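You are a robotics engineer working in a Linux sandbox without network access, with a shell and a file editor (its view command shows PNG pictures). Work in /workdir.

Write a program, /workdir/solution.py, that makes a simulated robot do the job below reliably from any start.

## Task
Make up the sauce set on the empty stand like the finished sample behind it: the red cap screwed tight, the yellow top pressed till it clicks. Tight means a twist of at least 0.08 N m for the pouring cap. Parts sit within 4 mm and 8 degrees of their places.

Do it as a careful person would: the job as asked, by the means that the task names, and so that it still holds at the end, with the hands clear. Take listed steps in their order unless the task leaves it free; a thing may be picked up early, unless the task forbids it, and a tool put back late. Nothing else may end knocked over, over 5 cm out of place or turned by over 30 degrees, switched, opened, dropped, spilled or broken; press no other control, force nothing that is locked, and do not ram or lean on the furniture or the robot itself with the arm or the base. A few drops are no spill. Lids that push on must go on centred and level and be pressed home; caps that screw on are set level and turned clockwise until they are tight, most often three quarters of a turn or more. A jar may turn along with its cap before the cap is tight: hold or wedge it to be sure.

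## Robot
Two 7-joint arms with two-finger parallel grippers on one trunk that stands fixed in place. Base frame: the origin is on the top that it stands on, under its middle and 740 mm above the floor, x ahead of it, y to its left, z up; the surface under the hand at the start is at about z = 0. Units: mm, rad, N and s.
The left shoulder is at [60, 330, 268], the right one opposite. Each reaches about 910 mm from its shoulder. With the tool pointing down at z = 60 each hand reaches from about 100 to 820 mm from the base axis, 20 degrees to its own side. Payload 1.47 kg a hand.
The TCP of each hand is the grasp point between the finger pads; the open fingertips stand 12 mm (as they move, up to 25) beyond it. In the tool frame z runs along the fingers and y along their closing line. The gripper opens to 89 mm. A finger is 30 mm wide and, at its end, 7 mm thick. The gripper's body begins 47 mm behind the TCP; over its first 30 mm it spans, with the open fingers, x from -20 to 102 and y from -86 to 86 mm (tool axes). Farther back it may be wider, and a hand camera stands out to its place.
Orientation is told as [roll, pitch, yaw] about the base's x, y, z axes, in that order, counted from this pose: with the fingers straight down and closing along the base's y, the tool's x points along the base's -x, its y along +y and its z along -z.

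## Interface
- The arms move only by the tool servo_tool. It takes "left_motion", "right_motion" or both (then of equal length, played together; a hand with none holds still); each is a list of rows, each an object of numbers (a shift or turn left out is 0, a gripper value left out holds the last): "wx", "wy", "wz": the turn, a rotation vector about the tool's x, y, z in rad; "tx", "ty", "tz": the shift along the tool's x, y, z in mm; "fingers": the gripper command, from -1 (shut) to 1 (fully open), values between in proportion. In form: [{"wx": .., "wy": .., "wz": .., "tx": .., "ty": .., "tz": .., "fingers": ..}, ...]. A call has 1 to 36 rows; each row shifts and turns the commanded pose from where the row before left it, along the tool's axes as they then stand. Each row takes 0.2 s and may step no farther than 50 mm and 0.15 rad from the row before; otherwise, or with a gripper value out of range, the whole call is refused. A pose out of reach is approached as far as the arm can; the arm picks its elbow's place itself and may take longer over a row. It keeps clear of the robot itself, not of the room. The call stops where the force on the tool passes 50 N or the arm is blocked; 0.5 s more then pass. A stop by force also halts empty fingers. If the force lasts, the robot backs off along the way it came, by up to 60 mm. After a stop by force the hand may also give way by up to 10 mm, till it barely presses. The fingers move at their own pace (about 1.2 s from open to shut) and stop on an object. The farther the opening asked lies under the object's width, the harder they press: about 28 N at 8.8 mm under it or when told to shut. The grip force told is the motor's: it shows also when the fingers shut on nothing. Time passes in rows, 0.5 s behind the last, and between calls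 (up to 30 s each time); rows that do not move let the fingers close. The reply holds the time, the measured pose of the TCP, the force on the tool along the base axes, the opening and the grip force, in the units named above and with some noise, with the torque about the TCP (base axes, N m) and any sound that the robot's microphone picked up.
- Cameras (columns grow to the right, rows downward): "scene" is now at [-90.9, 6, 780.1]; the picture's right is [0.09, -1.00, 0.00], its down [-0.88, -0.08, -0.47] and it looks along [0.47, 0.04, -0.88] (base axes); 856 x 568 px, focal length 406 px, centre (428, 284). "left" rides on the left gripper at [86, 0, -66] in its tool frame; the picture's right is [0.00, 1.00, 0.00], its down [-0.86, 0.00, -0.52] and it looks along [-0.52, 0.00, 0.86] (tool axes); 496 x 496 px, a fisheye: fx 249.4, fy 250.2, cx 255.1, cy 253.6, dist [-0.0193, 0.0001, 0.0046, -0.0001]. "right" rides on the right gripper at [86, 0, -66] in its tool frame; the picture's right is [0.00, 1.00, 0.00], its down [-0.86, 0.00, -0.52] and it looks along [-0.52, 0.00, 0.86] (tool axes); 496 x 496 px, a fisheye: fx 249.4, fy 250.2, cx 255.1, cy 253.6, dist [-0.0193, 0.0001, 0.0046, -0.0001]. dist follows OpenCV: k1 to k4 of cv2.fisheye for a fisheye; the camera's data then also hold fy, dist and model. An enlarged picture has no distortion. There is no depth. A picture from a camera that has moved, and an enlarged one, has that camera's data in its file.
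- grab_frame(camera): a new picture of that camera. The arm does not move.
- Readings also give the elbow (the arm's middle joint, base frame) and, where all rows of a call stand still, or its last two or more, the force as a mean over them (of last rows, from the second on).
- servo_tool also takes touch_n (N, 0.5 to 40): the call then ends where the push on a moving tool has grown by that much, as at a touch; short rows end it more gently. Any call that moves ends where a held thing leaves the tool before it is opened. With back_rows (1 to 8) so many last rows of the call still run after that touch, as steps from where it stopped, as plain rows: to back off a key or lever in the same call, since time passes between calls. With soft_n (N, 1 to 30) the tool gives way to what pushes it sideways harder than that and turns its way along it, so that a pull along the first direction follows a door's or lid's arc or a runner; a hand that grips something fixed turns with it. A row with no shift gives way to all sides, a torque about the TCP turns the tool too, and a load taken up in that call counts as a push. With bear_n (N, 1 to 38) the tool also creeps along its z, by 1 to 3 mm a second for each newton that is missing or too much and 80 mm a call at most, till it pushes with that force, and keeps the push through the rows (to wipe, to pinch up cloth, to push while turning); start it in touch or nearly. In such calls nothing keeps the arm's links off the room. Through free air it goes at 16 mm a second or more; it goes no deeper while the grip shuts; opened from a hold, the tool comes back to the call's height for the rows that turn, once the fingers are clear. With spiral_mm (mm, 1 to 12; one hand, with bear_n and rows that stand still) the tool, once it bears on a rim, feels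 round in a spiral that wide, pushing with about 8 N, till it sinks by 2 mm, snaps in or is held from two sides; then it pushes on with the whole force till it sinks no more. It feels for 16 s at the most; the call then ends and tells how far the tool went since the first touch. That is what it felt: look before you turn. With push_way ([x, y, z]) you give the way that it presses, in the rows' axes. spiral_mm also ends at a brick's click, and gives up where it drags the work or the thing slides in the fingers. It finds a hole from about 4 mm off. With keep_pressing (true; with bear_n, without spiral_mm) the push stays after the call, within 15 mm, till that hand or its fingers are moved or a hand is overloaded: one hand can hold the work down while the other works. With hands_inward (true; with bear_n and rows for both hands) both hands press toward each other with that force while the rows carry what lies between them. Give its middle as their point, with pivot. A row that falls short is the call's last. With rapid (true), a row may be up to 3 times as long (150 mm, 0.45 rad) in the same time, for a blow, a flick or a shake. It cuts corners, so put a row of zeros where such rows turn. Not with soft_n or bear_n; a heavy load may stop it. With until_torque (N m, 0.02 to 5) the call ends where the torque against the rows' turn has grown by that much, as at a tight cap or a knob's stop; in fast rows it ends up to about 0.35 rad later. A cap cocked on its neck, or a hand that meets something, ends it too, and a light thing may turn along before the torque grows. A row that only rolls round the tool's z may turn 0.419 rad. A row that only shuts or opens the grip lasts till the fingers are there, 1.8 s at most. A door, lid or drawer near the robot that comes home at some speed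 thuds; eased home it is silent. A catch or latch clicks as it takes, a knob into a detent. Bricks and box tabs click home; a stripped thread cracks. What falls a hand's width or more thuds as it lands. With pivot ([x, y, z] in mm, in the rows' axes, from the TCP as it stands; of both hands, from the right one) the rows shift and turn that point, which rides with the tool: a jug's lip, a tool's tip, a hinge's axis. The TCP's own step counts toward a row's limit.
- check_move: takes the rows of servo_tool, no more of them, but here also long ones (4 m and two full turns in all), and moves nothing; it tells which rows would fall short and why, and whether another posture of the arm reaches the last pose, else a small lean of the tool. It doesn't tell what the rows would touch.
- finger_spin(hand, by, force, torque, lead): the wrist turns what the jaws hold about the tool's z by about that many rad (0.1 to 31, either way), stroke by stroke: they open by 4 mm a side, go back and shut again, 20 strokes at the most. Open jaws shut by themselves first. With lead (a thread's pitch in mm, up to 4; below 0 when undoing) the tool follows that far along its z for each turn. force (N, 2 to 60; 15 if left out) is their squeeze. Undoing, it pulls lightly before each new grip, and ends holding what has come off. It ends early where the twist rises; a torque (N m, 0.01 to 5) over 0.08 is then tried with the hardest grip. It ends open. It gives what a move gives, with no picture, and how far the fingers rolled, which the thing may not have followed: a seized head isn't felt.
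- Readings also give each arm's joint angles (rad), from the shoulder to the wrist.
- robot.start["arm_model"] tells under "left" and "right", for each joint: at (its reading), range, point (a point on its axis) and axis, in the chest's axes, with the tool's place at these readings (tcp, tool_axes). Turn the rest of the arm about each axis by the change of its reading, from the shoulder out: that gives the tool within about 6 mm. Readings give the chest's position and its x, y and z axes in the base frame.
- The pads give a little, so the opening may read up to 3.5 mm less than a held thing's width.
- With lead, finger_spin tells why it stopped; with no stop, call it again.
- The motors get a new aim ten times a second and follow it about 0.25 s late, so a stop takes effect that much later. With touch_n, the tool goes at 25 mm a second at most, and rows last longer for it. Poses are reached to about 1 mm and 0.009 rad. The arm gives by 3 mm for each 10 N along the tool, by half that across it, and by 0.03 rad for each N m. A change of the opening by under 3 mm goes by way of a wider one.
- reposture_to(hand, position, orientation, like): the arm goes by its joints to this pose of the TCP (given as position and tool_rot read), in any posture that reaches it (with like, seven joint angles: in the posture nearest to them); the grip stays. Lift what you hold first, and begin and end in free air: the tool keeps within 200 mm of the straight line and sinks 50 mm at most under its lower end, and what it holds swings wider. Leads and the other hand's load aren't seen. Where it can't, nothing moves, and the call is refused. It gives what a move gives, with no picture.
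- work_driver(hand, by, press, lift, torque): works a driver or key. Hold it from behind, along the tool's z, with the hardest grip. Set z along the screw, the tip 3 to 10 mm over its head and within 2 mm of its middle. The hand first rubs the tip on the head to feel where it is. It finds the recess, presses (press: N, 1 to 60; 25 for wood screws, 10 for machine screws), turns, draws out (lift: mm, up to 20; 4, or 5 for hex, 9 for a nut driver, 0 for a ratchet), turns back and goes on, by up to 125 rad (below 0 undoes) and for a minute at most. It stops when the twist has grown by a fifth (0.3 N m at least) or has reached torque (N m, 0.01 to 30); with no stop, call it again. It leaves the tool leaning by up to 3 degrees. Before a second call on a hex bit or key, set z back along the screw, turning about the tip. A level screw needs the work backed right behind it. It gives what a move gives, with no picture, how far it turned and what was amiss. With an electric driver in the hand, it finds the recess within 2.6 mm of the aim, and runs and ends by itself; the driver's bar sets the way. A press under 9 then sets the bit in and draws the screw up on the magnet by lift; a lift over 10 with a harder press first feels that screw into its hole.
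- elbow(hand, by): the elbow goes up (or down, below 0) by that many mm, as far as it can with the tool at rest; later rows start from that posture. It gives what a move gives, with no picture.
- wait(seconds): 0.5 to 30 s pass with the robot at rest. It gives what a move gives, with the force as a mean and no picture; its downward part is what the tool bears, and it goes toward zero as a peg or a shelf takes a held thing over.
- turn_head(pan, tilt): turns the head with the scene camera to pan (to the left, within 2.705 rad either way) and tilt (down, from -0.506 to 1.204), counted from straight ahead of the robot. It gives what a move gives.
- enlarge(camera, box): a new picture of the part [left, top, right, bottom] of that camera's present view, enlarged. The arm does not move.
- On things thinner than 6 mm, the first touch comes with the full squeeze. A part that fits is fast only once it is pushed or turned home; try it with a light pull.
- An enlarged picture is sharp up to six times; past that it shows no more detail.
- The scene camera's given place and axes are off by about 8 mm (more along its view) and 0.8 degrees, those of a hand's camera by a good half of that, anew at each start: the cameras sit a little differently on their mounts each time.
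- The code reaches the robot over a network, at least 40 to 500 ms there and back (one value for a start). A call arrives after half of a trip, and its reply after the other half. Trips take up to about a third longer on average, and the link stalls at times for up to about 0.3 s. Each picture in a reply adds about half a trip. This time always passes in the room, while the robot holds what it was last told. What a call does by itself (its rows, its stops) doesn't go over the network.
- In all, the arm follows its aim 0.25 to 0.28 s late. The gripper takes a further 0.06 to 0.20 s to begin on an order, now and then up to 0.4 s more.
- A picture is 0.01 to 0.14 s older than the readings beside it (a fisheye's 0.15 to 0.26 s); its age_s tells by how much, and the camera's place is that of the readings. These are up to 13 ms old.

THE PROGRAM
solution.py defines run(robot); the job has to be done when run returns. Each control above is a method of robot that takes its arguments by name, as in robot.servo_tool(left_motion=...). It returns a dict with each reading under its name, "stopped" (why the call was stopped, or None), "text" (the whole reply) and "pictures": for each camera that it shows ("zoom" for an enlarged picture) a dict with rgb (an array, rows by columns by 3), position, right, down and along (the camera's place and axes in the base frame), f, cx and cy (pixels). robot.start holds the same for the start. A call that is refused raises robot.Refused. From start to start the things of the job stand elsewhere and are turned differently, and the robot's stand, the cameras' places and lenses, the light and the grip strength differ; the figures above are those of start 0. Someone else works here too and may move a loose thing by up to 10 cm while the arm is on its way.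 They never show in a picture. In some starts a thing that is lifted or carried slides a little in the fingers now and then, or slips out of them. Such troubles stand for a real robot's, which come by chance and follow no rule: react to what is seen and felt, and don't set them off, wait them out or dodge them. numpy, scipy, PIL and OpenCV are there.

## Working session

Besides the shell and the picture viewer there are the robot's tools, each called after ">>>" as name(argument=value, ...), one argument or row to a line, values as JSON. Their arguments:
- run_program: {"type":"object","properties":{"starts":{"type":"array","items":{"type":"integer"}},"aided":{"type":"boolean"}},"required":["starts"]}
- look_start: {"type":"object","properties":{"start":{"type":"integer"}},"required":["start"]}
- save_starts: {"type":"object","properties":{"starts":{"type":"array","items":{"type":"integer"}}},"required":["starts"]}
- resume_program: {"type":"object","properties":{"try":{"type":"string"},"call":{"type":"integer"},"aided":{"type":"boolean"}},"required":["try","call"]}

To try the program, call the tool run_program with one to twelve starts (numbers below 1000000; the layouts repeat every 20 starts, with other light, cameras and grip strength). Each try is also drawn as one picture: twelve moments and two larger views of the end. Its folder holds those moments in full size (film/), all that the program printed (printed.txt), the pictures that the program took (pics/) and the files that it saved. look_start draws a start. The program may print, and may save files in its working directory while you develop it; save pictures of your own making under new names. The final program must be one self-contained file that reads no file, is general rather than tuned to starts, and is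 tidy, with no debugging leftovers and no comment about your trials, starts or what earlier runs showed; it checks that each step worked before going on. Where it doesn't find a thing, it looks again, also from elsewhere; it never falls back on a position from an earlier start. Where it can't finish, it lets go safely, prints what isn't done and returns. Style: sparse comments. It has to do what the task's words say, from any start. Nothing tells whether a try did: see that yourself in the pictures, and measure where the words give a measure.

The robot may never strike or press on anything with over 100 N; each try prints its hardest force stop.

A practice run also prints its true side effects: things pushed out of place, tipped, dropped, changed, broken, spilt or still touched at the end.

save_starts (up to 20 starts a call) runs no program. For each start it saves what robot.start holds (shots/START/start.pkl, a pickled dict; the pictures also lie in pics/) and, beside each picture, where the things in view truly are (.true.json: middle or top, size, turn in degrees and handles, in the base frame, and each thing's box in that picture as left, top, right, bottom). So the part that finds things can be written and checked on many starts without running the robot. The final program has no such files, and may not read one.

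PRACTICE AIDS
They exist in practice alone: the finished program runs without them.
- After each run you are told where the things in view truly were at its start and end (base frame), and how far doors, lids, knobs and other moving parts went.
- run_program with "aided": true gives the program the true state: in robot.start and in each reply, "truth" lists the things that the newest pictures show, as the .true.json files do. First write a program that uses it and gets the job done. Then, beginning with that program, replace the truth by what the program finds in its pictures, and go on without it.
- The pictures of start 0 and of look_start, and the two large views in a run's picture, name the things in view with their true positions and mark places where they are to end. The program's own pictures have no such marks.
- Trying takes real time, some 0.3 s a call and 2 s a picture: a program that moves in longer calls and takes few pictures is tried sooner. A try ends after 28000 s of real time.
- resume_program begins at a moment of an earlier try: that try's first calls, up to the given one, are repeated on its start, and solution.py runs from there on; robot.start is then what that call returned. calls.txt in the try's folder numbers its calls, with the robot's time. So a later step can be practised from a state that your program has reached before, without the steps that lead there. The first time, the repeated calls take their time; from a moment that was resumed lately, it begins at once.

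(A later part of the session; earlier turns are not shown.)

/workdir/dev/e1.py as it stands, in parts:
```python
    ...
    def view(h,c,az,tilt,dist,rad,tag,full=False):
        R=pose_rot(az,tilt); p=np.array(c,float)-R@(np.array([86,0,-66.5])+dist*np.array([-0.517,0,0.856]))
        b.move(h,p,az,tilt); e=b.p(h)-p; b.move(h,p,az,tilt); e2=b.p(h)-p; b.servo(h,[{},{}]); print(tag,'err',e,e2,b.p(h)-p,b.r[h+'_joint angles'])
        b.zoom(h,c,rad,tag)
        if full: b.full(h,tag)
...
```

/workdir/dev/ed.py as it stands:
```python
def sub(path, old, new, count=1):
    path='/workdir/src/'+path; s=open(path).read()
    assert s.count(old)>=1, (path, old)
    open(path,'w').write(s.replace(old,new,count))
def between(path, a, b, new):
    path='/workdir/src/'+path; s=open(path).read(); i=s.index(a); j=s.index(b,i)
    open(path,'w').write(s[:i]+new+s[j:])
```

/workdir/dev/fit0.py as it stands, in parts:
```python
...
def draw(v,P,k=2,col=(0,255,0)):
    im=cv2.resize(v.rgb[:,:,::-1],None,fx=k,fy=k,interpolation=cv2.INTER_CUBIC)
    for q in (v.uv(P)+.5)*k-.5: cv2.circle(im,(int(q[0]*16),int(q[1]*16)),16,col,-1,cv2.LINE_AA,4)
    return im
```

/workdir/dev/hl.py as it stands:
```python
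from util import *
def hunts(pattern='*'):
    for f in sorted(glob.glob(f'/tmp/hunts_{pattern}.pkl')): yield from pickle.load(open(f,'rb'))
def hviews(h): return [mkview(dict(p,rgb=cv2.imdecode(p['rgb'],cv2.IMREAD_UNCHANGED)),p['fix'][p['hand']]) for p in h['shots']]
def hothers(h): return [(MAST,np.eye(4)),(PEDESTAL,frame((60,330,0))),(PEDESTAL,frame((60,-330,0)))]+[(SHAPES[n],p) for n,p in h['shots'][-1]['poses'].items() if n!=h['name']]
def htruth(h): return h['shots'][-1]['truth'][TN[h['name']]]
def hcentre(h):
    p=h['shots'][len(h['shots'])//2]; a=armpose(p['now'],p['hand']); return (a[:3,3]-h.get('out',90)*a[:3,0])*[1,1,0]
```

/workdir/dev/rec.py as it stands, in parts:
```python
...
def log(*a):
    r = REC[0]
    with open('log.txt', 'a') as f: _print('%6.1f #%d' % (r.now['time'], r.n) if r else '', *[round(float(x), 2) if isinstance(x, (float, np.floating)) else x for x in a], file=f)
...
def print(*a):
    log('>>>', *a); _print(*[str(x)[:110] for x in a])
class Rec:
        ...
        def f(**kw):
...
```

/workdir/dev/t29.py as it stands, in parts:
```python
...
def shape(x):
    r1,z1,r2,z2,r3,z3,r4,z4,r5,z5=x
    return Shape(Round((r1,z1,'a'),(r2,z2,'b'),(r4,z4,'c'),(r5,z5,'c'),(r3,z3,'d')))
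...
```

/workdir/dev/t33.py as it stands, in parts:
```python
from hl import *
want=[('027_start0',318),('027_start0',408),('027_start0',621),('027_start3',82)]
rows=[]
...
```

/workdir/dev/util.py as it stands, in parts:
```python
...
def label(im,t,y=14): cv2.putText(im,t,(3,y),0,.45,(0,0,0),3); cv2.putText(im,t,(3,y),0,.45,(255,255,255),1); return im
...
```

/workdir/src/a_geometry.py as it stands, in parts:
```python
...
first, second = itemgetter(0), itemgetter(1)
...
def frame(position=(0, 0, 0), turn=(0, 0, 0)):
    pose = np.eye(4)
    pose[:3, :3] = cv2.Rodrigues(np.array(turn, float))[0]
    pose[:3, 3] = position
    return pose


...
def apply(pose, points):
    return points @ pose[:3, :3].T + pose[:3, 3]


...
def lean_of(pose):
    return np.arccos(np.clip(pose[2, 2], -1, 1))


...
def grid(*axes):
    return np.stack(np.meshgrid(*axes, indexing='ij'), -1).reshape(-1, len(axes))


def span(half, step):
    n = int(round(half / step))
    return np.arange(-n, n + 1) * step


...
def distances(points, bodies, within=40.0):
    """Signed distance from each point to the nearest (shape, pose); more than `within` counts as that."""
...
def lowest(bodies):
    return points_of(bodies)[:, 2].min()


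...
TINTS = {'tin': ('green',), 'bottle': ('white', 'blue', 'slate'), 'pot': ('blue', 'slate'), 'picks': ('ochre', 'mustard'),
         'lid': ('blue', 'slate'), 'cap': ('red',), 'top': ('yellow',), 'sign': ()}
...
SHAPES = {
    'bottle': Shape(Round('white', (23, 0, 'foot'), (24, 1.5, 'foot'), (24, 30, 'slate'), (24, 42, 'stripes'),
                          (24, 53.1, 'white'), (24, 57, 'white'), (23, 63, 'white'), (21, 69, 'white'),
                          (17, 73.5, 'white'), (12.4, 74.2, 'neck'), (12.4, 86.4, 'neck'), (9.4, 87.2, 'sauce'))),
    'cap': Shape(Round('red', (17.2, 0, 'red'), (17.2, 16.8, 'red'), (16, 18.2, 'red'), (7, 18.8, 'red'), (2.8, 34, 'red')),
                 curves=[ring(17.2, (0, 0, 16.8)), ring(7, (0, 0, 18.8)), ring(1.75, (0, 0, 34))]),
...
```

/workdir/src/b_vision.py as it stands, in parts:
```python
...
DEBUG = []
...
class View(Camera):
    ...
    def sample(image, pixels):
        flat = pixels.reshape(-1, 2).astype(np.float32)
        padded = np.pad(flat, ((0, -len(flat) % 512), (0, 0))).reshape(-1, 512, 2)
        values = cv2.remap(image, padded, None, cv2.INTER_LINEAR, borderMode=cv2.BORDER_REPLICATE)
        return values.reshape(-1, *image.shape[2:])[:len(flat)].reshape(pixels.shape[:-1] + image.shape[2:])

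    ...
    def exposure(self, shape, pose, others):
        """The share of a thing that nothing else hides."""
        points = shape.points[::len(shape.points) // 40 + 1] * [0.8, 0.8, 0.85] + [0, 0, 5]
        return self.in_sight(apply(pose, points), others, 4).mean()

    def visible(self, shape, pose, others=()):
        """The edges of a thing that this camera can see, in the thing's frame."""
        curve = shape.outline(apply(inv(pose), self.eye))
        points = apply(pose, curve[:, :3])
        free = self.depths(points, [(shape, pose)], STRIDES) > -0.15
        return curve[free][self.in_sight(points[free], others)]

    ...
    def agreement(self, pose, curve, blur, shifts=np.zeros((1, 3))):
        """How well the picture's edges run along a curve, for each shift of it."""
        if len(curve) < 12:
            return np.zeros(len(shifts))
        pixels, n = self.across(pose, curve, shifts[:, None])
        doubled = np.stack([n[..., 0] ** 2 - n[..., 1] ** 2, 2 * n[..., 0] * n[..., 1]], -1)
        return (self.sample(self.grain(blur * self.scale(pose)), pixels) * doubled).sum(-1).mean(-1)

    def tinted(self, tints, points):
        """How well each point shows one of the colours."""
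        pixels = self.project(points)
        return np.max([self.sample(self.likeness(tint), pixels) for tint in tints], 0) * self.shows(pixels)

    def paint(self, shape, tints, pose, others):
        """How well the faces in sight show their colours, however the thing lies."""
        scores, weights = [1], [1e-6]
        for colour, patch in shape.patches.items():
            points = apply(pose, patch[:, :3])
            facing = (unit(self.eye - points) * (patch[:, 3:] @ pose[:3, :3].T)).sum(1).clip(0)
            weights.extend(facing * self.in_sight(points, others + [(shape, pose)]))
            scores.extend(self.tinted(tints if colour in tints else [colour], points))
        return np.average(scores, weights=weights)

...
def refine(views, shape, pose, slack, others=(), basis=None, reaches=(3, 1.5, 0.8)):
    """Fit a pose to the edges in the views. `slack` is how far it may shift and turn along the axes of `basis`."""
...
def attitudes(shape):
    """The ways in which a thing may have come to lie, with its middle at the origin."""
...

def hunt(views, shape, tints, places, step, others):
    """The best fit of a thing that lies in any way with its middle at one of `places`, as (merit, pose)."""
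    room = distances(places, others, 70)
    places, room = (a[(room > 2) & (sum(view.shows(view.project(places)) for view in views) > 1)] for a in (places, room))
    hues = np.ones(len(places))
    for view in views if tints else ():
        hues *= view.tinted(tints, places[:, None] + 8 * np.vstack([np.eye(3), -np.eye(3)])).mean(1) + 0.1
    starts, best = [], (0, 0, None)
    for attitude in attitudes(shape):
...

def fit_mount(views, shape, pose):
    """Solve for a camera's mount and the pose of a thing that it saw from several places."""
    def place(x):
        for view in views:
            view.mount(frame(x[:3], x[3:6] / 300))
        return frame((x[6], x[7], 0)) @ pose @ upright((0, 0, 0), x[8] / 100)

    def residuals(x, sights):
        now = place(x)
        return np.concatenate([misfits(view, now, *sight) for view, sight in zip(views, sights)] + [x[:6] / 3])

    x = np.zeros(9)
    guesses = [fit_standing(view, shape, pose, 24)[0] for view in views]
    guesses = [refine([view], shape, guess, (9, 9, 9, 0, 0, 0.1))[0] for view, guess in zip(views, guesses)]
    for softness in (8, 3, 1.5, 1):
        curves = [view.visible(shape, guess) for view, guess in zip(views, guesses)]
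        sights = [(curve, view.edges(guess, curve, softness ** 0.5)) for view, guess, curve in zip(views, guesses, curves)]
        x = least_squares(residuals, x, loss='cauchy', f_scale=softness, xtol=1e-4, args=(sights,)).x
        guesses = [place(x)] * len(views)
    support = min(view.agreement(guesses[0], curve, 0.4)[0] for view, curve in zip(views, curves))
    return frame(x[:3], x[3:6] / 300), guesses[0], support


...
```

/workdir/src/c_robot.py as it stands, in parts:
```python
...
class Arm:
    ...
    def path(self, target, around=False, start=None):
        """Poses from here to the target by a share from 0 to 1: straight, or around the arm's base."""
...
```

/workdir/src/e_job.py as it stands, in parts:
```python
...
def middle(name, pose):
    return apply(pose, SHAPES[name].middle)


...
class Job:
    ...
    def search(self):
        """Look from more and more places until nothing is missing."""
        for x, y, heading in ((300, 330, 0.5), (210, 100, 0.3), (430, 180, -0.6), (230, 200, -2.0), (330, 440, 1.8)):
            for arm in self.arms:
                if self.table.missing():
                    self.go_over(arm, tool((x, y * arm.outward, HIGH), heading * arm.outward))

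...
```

View /workdir/dev/m.png

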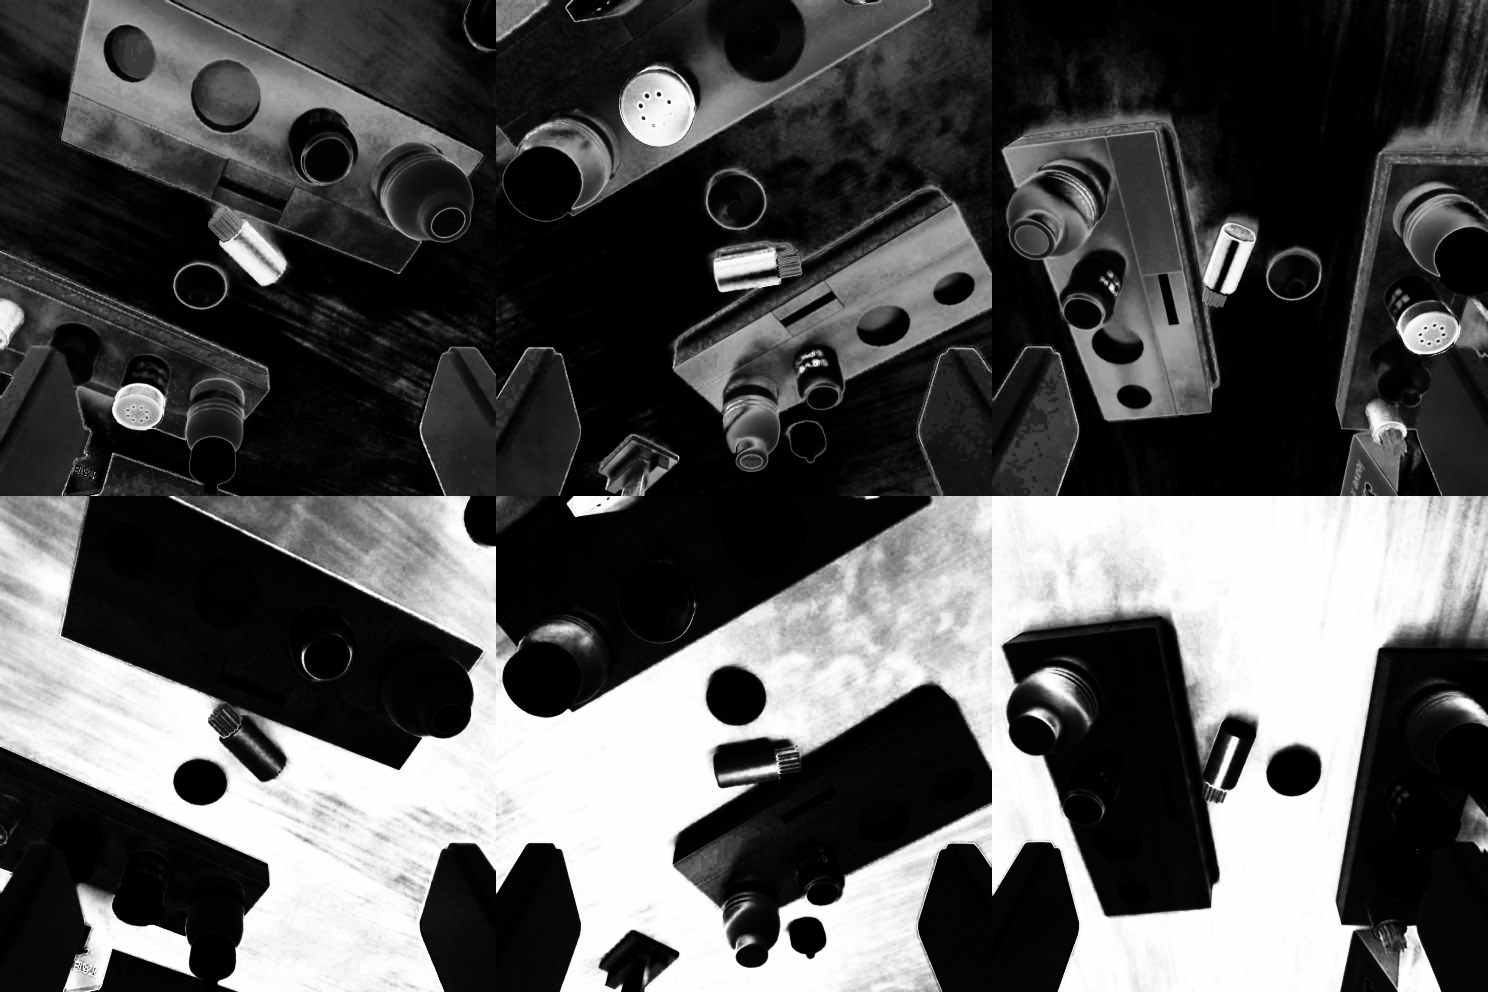

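```bash
cd /workdir; export OMP_NUM_THREADS=1 OPENBLAS_NUM_THREADS=1; cat > dev/t36.py <<'E'
from hl import *
for run,n in (('027_start0',621),('027_start0',114)):
  h=[h for h in hunts(run) if h['n']==n][0]; V=views=hviews(h); c=np.array(htruth(h)['centre']); shape=SHAPES[h['name']]; others=hothers(h); tints=TINTS[h['name']]; step=8
  places=hcentre(h)+grid(span(180,8),span(180,8),np.arange(4,110,8)); room=distances(places,others,70); places,room=places[room>2],room[room>2]
  hues=np.ones(len(places))
  for v in V: hues*=v.tinted(tints,places[:,None]+8*np.vstack([np.eye(3),-np.eye(3)])).mean(1)+0.1
  out=[]
  for attitude in attitudes(shape):
    floors = places[:, 2] + lowest([(shape, attitude)])
    resting = np.flatnonzero((floors > -0.6 * step) & ((floors < 0.6 * step) | (room < places[:, 2] - floors + step)))
    resting = resting[np.argsort(-hues[resting])[:400]]; near = places[resting[0]]
    curves = [view.visible(shape, frame(near) @ attitude) for view in views]
    a=sum(view.agreement(frame(near) @ attitude, curve[::len(curve) // 50 + 1], 0.6 * step, places[resting] - near) for view, curve in zip(views, curves))
    d=norm(places[resting]-c,axis=1)<10
    for sel in (d,~d):
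        if sel.any(): i=np.flatnonzero(sel)[(a*hues[resting]**0.2)[sel].argmax()]; out.append((a[i]*hues[resting[i]]**0.2,d[i],a[i],hues[resting[i]],np.degrees(lean_of(attitude)),np.degrees(np.arctan2(attitude[1,2],attitude[0,2])),places[resting[i]],[len(x) for x in curves]))
  out.sort(key=first,reverse=True); print(c)
  for k,o in enumerate(out):
    if k<5 or (o[1] and k<sorted(j for j,x in enumerate(out) if x[1])[4]): log(k,*o)
E
python3 dev/t36.py
```

```text
[421. 109.  14.]
0 1.46 False 1.54 0.77 165.0 120.0 [560.98  91.69  84.  ] [107, 41, 46]
1 1.29 False 1.44 0.58 45.0 127.06 [560.98  99.69  84.  ] [97, 96, 28]
2 1.28 False 1.35 0.77 165.0 180.0 [560.98  91.69  84.  ] [107, 106, 45]
3 1.27 False 1.34 0.77 150.0 120.0 [560.98  91.69  84.  ] [107, 106, 45]
4 1.25 False 1.34 0.71 60.0 -171.43 [552.98  91.69  84.  ] [105, 97, 63]
28 1.03 True 1.15 0.59 90.0 -105.0 [424.98 107.69  12.  ] [98, 97, 85]
48 0.91 True 1.04 0.51 75.0 -109.57 [424.98 107.69  20.  ] [97, 97, 86]
64 0.84 True 0.96 0.51 75.0 -93.91 [424.98 107.69  20.  ] [97, 97, 87]
65 0.84 True 0.96 0.51 105.0 -93.91 [424.98 107.69  20.  ] [98, 86, 81]
[378. 370.  18.]
0 1.05 True 1.48 0.18 105.0 -46.96 [381.19 362.28  20.  ] [150, 172, 159]
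1 1.01 True 1.42 0.18 105.0 -62.61 [381.19 362.28  20.  ] [173, 146, 159]
2 0.98 True 1.38 0.18 90.0 -60.0 [381.19 362.28  20.  ] [217, 212, 159]
3 0.95 True 1.34 0.18 90.0 120.0 [381.19 362.28  20.  ] [158, 163, 228]
4 0.93 True 1.32 0.18 105.0 125.22 [381.19 362.28  20.  ] [158, 159, 217]
```

```bash
cd /workdir; export OMP_NUM_THREADS=1 OPENBLAS_NUM_THREADS=1; cat > /tmp/e4.py <<'E'
import sys; sys.path.insert(0,'dev')
from ed import *
A='a_geometry.py'; B='b_vision.py'
between(B,"def hunt(","def fit_mount(",'''def likely_poses(views, shape, places, step, others):
    """For each attitude the pose at one of `places` that suits the edges best, the likeliest first."""
    room, found = distances(places, others, 70), []
    for attitude in attitudes(shape):
        depth = -lowest([(shape, attitude)])
        resting = places[(places[:, 2] > depth - 0.6 * step) & (np.minimum(places[:, 2], room) < depth + 0.6 * step)]
        if len(resting):
            pose, shifts = frame(resting.mean(0)) @ attitude, resting - resting.mean(0)
            curves = [view.visible(shape, pose) for view in views]
            scores = sum(view.agreement(pose, curve[::len(curve) // 50 + 1], 0.6 * step, shifts)
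                         for view, curve in zip(views, curves))
            found.append((scores.max(), frame(shifts[scores.argmax()]) @ pose))
    return [pose for _, pose in sorted(found, key=first, reverse=True)]


def hunt(views, shape, tints, places, step, others):
    """The best fit of a thing that lies in any way with its middle at one of `places`, as (merit, pose)."""
    best, hues = (0, 0, None), 1.0 * (distances(places, others, 10) > 2)
    for view in views if tints else ():
        hues *= view.tinted(tints, places[:, None] + 8 * np.vstack([np.eye(3), -np.eye(3)])).mean(1) + 0.1
    for _ in range(5):
        if best[1] > 0.5 or hues.max() < 0.01:
            break
        reach = np.hypot(shape.radius, shape.height / 2) + 4 if tints else np.inf
        around = (hues > 0) & (norm(places - places[hues.argmax()], axis=1) < reach)
        hues[around] = 0
        for start in likely_poses(views, shape, places[around], step, others)[:18]:
            clear = [view for view in views if view.exposure(shape, start, others) > 0.5]
            if len(clear) > 1:
                pose, merit = refine(clear, shape, start, (9, 9, 9, 0.3, 0.3, 0.3), others,
                                     frame(apply(start, shape.middle)), (step, step / 2, 1.5, 0.8))
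                merit *= np.mean([view.paint(shape, tints, pose, others) for view in clear]) ** 0.5
                length = sum(len(view.visible(shape, pose, others)) for view in clear)
                if DEBUG: DEBUG.append((merit * length ** 0.4, merit, pose))
                if lowest([(shape, pose)]) > -3.5:
                    best = max(best, (merit * length ** 0.4, merit, pose), key=first)
    return best[1:]


''')
sub(B,"return np.average(scores, weights=weights)","return np.exp(np.average(np.log(np.array(scores) + 0.1), weights=weights)) - 0.1")
sub(B,"padded = np.pad(flat, ((0, -len(flat) % 512), (0, 0)))","padded = np.pad(flat, ((0, 512 - len(flat) % 512), (0, 0)))")
sub(B,"values.reshape(-1, *image.shape[2:])[:len(flat)]","values.reshape(-1, *image.shape[2:])[:len(flat)]")
E
python3 /tmp/e4.py; cat > dev/t35.py <<'E'
from hl import *
import re
part,of=int(sys.argv[1]),int(sys.argv[2]); pat=sys.argv[3] if len(sys.argv)>3 else '*'; only=sys.argv[4:] ; seen={}; prev=None; k=0; res=[]
for h in hunts(pat):
    t=htruth(h); c=np.array(t['centre']); name=h['name']; sh=SHAPES[name]
    m=re.search(r'array\(\[(.*?)\]',h['line']); centre=hcentre(h) if h['radius']==180 else prev; prev=np.array(eval(m[1])) if m else None
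    if only and name not in only: continue
    inside=abs(centre-c)[:2].max()<(170 if h['radius']==180 else 14)
    key=(h['run'],name,t['tilt']//20,h['radius'],inside); seen[key]=seen.get(key,0)+1
    if seen[key]>(9 if only else 2 if h['radius']==15 else 1): continue
    k+=1
    if k%of!=part: continue
    r,step,hs=((180,8,np.arange(4,110,8)) if h['radius']==180 else (15,3,span(15,3)))
    t0=time.time(); DEBUG[:]=[(0,0,np.eye(4))]; V=hviews(h)
    m,p=hunt(V,sh,TINTS[name],centre+grid(span(r,step),span(r,step),hs),step,hothers(h))
    if p is None: print(h['run'][4:],h['n'],name,r,inside,'none'); continue
    e=norm(middle(name,p)-c); dl=abs(np.degrees(lean_of(p))-t['tilt'])
    alt=max([f for f in DEBUG if f[0]==0 or lowest([(sh,f[2])])>-3.5 and (f[2][:3,2]@p[:3,2]<0.9 or norm(middle(name,f[2])-middle(name,p))>10)],key=first)
    top=max(f[0] for f in DEBUG if f[2] is p) 
    print(h['run'][4:],h['n'],name,r,'true',t['tilt'] if inside else 'OUT','merit %.2f err %.1f dlean %.0f alt %.2f t %.0f'%(m,e,dl,alt[0]/max(top,1e-6),time.time()-t0),'dir %.0f yaw %.0f'%(np.degrees(np.arctan2(p[1,2],p[0,2])),t['yaw']) if 20<t['tilt']<160 and inside else '','BAD' if inside and (e>3 or dl>6) else '',flush=True)
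E
cat > dev/par.sh <<'E'
export OMP_NUM_THREADS=1 OPENBLAS_NUM_THREADS=1; s=$1; shift
python3 dev/$s 0 2 "$@" > /tmp/a.txt 2>&1 &
python3 dev/$s 1 2 "$@" > /tmp/b.txt 2>&1; wait; sort -k3,3 -k4,4n /tmp/a.txt /tmp/b.txt
E
sh dev/par.sh t35.py
```

```text
start1 219 bottle 15 true 0 merit 0.67 err 0.7 dlean 1 alt 0.27 t 13  
start2 120 bottle 15 true 0 merit 0.66 err 1.1 dlean 0 alt 0.28 t 15  
start3 394 bottle 15 true 92 merit 0.59 err 0.4 dlean 0 alt 0.57 t 12 dir -83 yaw 2 
start3 438 bottle 15 true 0 merit 0.65 err 0.7 dlean 1 alt 0.27 t 15  
start1 210 bottle 180 true 0 merit 0.65 err 0.8 dlean 0 alt 0.00 t 14  
start2 111 bottle 180 true 0 merit 0.63 err 1.0 dlean 0 alt 0.22 t 27  
start3 385 bottle 180 true 92 merit 0.54 err 0.1 dlean 0 alt 0.50 t 16 dir -83 yaw 2 
start3 429 bottle 180 true 0 merit 0.67 err 0.8 dlean 1 alt 0.00 t 16  
start0 772 cap 15 true OUT merit 0.18 err 1182.9 dlean 16 alt 0.70 t 19  
start0 790 cap 15 true OUT merit 0.14 err 1182.2 dlean 17 alt 0.90 t 20  
start2 622 cap 15 true 0 merit 0.73 err 0.6 dlean 0 alt 0.39 t 8  
start3 695 cap 15 true 0 merit 0.71 err 0.8 dlean 0 alt 0.39 t 9  
start0 763 cap 180 true OUT merit 0.35 err 1177.9 dlean 16 alt 0.85 t 36  
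start2 613 cap 180 true 0 merit 0.73 err 0.5 dlean 1 alt 0.00 t 7  
start3 686 cap 180 true 0 merit 0.73 err 0.8 dlean 0 alt 0.00 t 7  
start1 541 lid 15 true 0 merit 0.75 err 0.5 dlean 1 alt 0.36 t 9  
start2 540 lid 15 true 0 merit 0.76 err 0.5 dlean 0 alt 0.30 t 10  
start3 614 lid 15 true 0 merit 0.75 err 1.1 dlean 0 alt 0.32 t 10  
start1 531 lid 180 true 0 merit 0.72 err 0.9 dlean 1 alt 0.00 t 8  
start2 531 lid 180 true 0 merit 0.71 err 0.7 dlean 1 alt 0.00 t 9  
start3 605 lid 180 true 0 merit 0.73 err 1.2 dlean 1 alt 0.00 t 9  
start0 639 picks 15 true OUT merit 0.16 err 159.7 dlean 52 alt 0.92 t 8  
start0 687 picks 15 true OUT merit 0.18 err 410.4 dlean 54 alt 0.99 t 8  
start1 331 picks 15 true 90 merit 0.61 err 0.8 dlean 0 alt 0.88 t 5 dir 86 yaw -4 
start1 364 picks 15 true 90 merit 0.59 err 0.9 dlean 1 alt 0.88 t 5 dir 86 yaw -4 
start1 407 picks 15 true 0 merit 0.67 err 0.6 dlean 0 alt 0.17 t 5  
start1 453 picks 15 true 0 merit 0.75 err 0.9 dlean 0 alt 0.24 t 6  
start48 189 picks 15 true 0 merit 0.63 err 1.6 dlean 1 alt 0.19 t 5  
start0 621 picks 180 true 90 merit 0.53 err 0.8 dlean 0 alt 0.82 t 12 dir -109 yaw -19 
start0 649 picks 180 true OUT merit 0.21 err 350.4 dlean 41 alt 0.80 t 26  
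start1 322 picks 180 true 90 merit 0.60 err 0.9 dlean 0 alt 0.85 t 5 dir 86 yaw -4 
start1 398 picks 180 true 0 merit 0.67 err 0.7 dlean 0 alt 0.27 t 5  
start48 179 picks 180 true 0 merit 0.69 err 1.2 dlean 0 alt 0.38 t 10  
start0 1155 pot 15 true 180 merit 0.74 err 0.9 dlean 2 alt 0.34 t 9  
start0 274 pot 15 true 90 merit 0.46 err 1.1 dlean 2 alt 0.86 t 9 dir -85 yaw 6 
start0 318 pot 15 true 0 merit 0.64 err 1.0 dlean 0 alt 0.48 t 9  
start0 364 pot 15 true 90 merit 0.55 err 0.9 dlean 0 alt 0.91 t 8 dir -65 yaw 25 
start0 408 pot 15 true 179 merit 0.75 err 1.0 dlean 1 alt 0.41 t 9  
start0 497 pot 15 true 0 merit 0.65 err 0.4 dlean 0 alt 0.47 t 9  
start2 197 pot 15 true 90 merit 0.60 err 0.4 dlean 0 alt 0.85 t 9 dir -119 yaw 151 
start2 240 pot 15 true 90 merit 0.63 err 1.0 dlean 0 alt 0.86 t 9 dir 153 yaw 63 
start2 415 pot 15 true 0 merit 0.69 err 0.4 dlean 0 alt 0.45 t 9  
start0 1146 pot 180 true 180 merit 0.85 err 0.8 dlean 1 alt 0.40 t 8  
start0 264 pot 180 true 90 merit 0.63 err 1.4 dlean 0 alt 0.83 t 8 dir -84 yaw 6 
start0 309 pot 180 true 0 merit 0.77 err 0.8 dlean 1 alt 0.62 t 8  
start0 399 pot 180 true 179 merit 0.85 err 0.6 dlean 1 alt 0.42 t 8  
start2 188 pot 180 true 90 merit 0.73 err 1.0 dlean 0 alt 0.93 t 8 dir -120 yaw 151 
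start2 406 pot 180 true 0 merit 0.80 err 0.7 dlean 0 alt 0.51 t 9  
start48 471 sign 15 true 0 merit 0.74 err 1.4 dlean 0 alt 0.45 t 8  
start48 462 sign 180 true 0 merit 0.73 err 1.4 dlean 0 alt 0.72 t 27  
start0 123 tin 15 true 90 merit 0.59 err 1.1 dlean 0 alt 0.43 t 9 dir 126 yaw 36 
start0 169 tin 15 true 0 merit 0.81 err 1.2 dlean 0 alt 0.42 t 10  
start0 78 tin 15 true 90 merit 0.50 err 1.1 dlean 0 alt 0.53 t 9 dir 74 yaw -16 
start1 124 tin 15 true 0 merit 0.83 err 1.6 dlean 0 alt 0.40 t 9  
start1 80 tin 15 true 90 merit 0.70 err 0.9 dlean 0 alt 0.47 t 9 dir -117 yaw 153 
start3 124 tin 15 true 0 merit 0.81 err 1.0 dlean 1 alt 0.38 t 10  
start3 170 tin 15 true 90 merit 0.60 err 0.7 dlean 0 alt 0.43 t 9 dir -116 yaw 154 
start3 82 tin 15 true 0 merit 0.82 err 1.2 dlean 0 alt 0.40 t 10  
start41 79 tin 15 true 0 merit 0.81 err 1.5 dlean 0 alt 0.42 t 10  
start0 160 tin 180 true 0 merit 0.83 err 1.3 dlean 0 alt 0.00 t 9  
start0 69 tin 180 true 90 merit 0.60 err 1.0 dlean 0 alt 0.45 t 9 dir 74 yaw -16 
start1 115 tin 180 true 0 merit 0.85 err 1.5 dlean 0 alt 0.54 t 8  
start1 71 tin 180 true 90 merit 0.63 err 1.2 dlean 0 alt 0.43 t 8 dir -118 yaw 153 
start3 161 tin 180 true 90 merit 0.48 err 0.9 dlean 1 alt 0.53 t 46 dir -116 yaw 154 
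start3 72 tin 180 true 0 merit 0.78 err 0.3 dlean 1 alt 0.50 t 10  
start41 70 tin 180 true 0 merit 0.82 err 1.1 dlean 1 alt 0.54 t 9  
start0 908 top 15 true 0 merit 0.70 err 0.5 dlean 3 alt 0.76 t 8  
start1 720 top 15 true 180 merit 0.84 err 0.8 dlean 0 alt 0.75 t 6  
start1 765 top 15 true 90 merit 0.71 err 0.5 dlean 0 alt 0.82 t 7 dir -150 yaw 120 
start1 807 top 15 true 0 merit 0.83 err 0.9 dlean 0 alt 0.68 t 7  
start2 771 top 15 true 0 merit 0.73 err 0.7 dlean 1 alt 0.59 t 8  
start0 899 top 180 true 0 merit 0.79 err 0.2 dlean 4 alt 0.83 t 7  
start1 711 top 180 true 180 merit 0.70 err 1.0 dlean 2 alt 0.83 t 7  
start1 756 top 180 true 90 merit 0.65 err 0.9 dlean 1 alt 0.92 t 6 dir -149 yaw 120 
start1 798 top 180 true 0 merit 0.80 err 1.0 dlean 0 alt 0.85 t 7  
start2 761 top 180 true 0 merit 0.80 err 0.1 dlean 4 alt 0.76 t 7  
```

```bash
cd /workdir; export OMP_NUM_THREADS=1 OPENBLAS_NUM_THREADS=1; cat > dev/t37.py <<'E'
from hl import *
rows=[]
for h in hunts('027_start[02]'):
    t=htruth(h)
    if h['name']=='pot' and h['radius']==15 and t['tilt']==90 and h['n'] in (274,364,453,1112,197,240,283,370):
        V=hviews(h); c=np.array(t['centre']); DEBUG[:]=[(0,0,np.eye(4))]; m,p=hunt(V,SHAPES['pot'],TINTS['pot'],c+[1,1,1]+grid(*[span(6,3)]*3),3,hothers(h))
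        alt=max([f for f in DEBUG if f[0]==0 or f[2][:3,2]@p[:3,2]<0],key=first)
        rows.append(label(np.hstack([draw(v,[(SHAPES['pot'],p)],250) for v in V]),'%d %.2f alt %.2f'%(h['n'],m,alt[1])))
cv2.imwrite('dev/m.png',np.vstack([np.hstack(rows[i:i+2]) for i in range(0,len(rows),2)]))
E
python3 dev/t37.py; awk '$1>=373 && $1<=421' runs/027_start2/log.txt | cut -c1-200
```

```text
 373.6 #197 hunt pot 15 3 0.69 (array([ 160.06, -157.7 ,   19.77]), 90.2592750253295)
 373.6 #197 ENTER pot astray [ 160.06 -157.7    19.77] err [ 0.06  0.3  -0.23] lean 90.26 true 90
 373.6 #197 grasp pot 48.32 40 ('right', 60.59431386647538, 0.23999999999999977)
 398.1 #204 measure pot 0.65 [ 0.09 -0.08  0.  ] [0. 0. 0.]
 402.3 #206 measure pot 0.74 [-1.17 -0.8   0.  ] [0. 0. 0.]
 406.4 #209 measure pot 0.61 [-0.59 -0.04  0.  ] [0. 0. 0.]
 408.0 #210 gripped pot 39.5 27.7
 408.0 #211 measure pot 0.67 [-1.23  0.19  0.  ] [0. 0. 0.]
 410.2 #212    HELD pot [ 160. -156.   33.] 39.5 27.7 [ 0.  -0.5 -0.2]
 410.2 #212 route [34. 34. 34. 38. 37. 36. 36. 34. 33. 33. 33. 33. 33. 33.]
 411.6 #213    HELD pot [ 160. -156.   58.] 39.5 27.9 [ 0.   0.6 -1.4]
 415.0 #214    HELD pot [ 160. -156.   67.] 39.5 27.8 [-0.2  0.5 -1.6]
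 419.3 #215    HELD pot [ 272. -392.   71.] 39.5 27.7 [ 0.5  0.3 -0.5]
 420.5 #216    TRUTH mustard pot [266.0, -387.0, 28.0] -> [247.0, -381.0, 20.0] yaw 63.0 tilt 90
```

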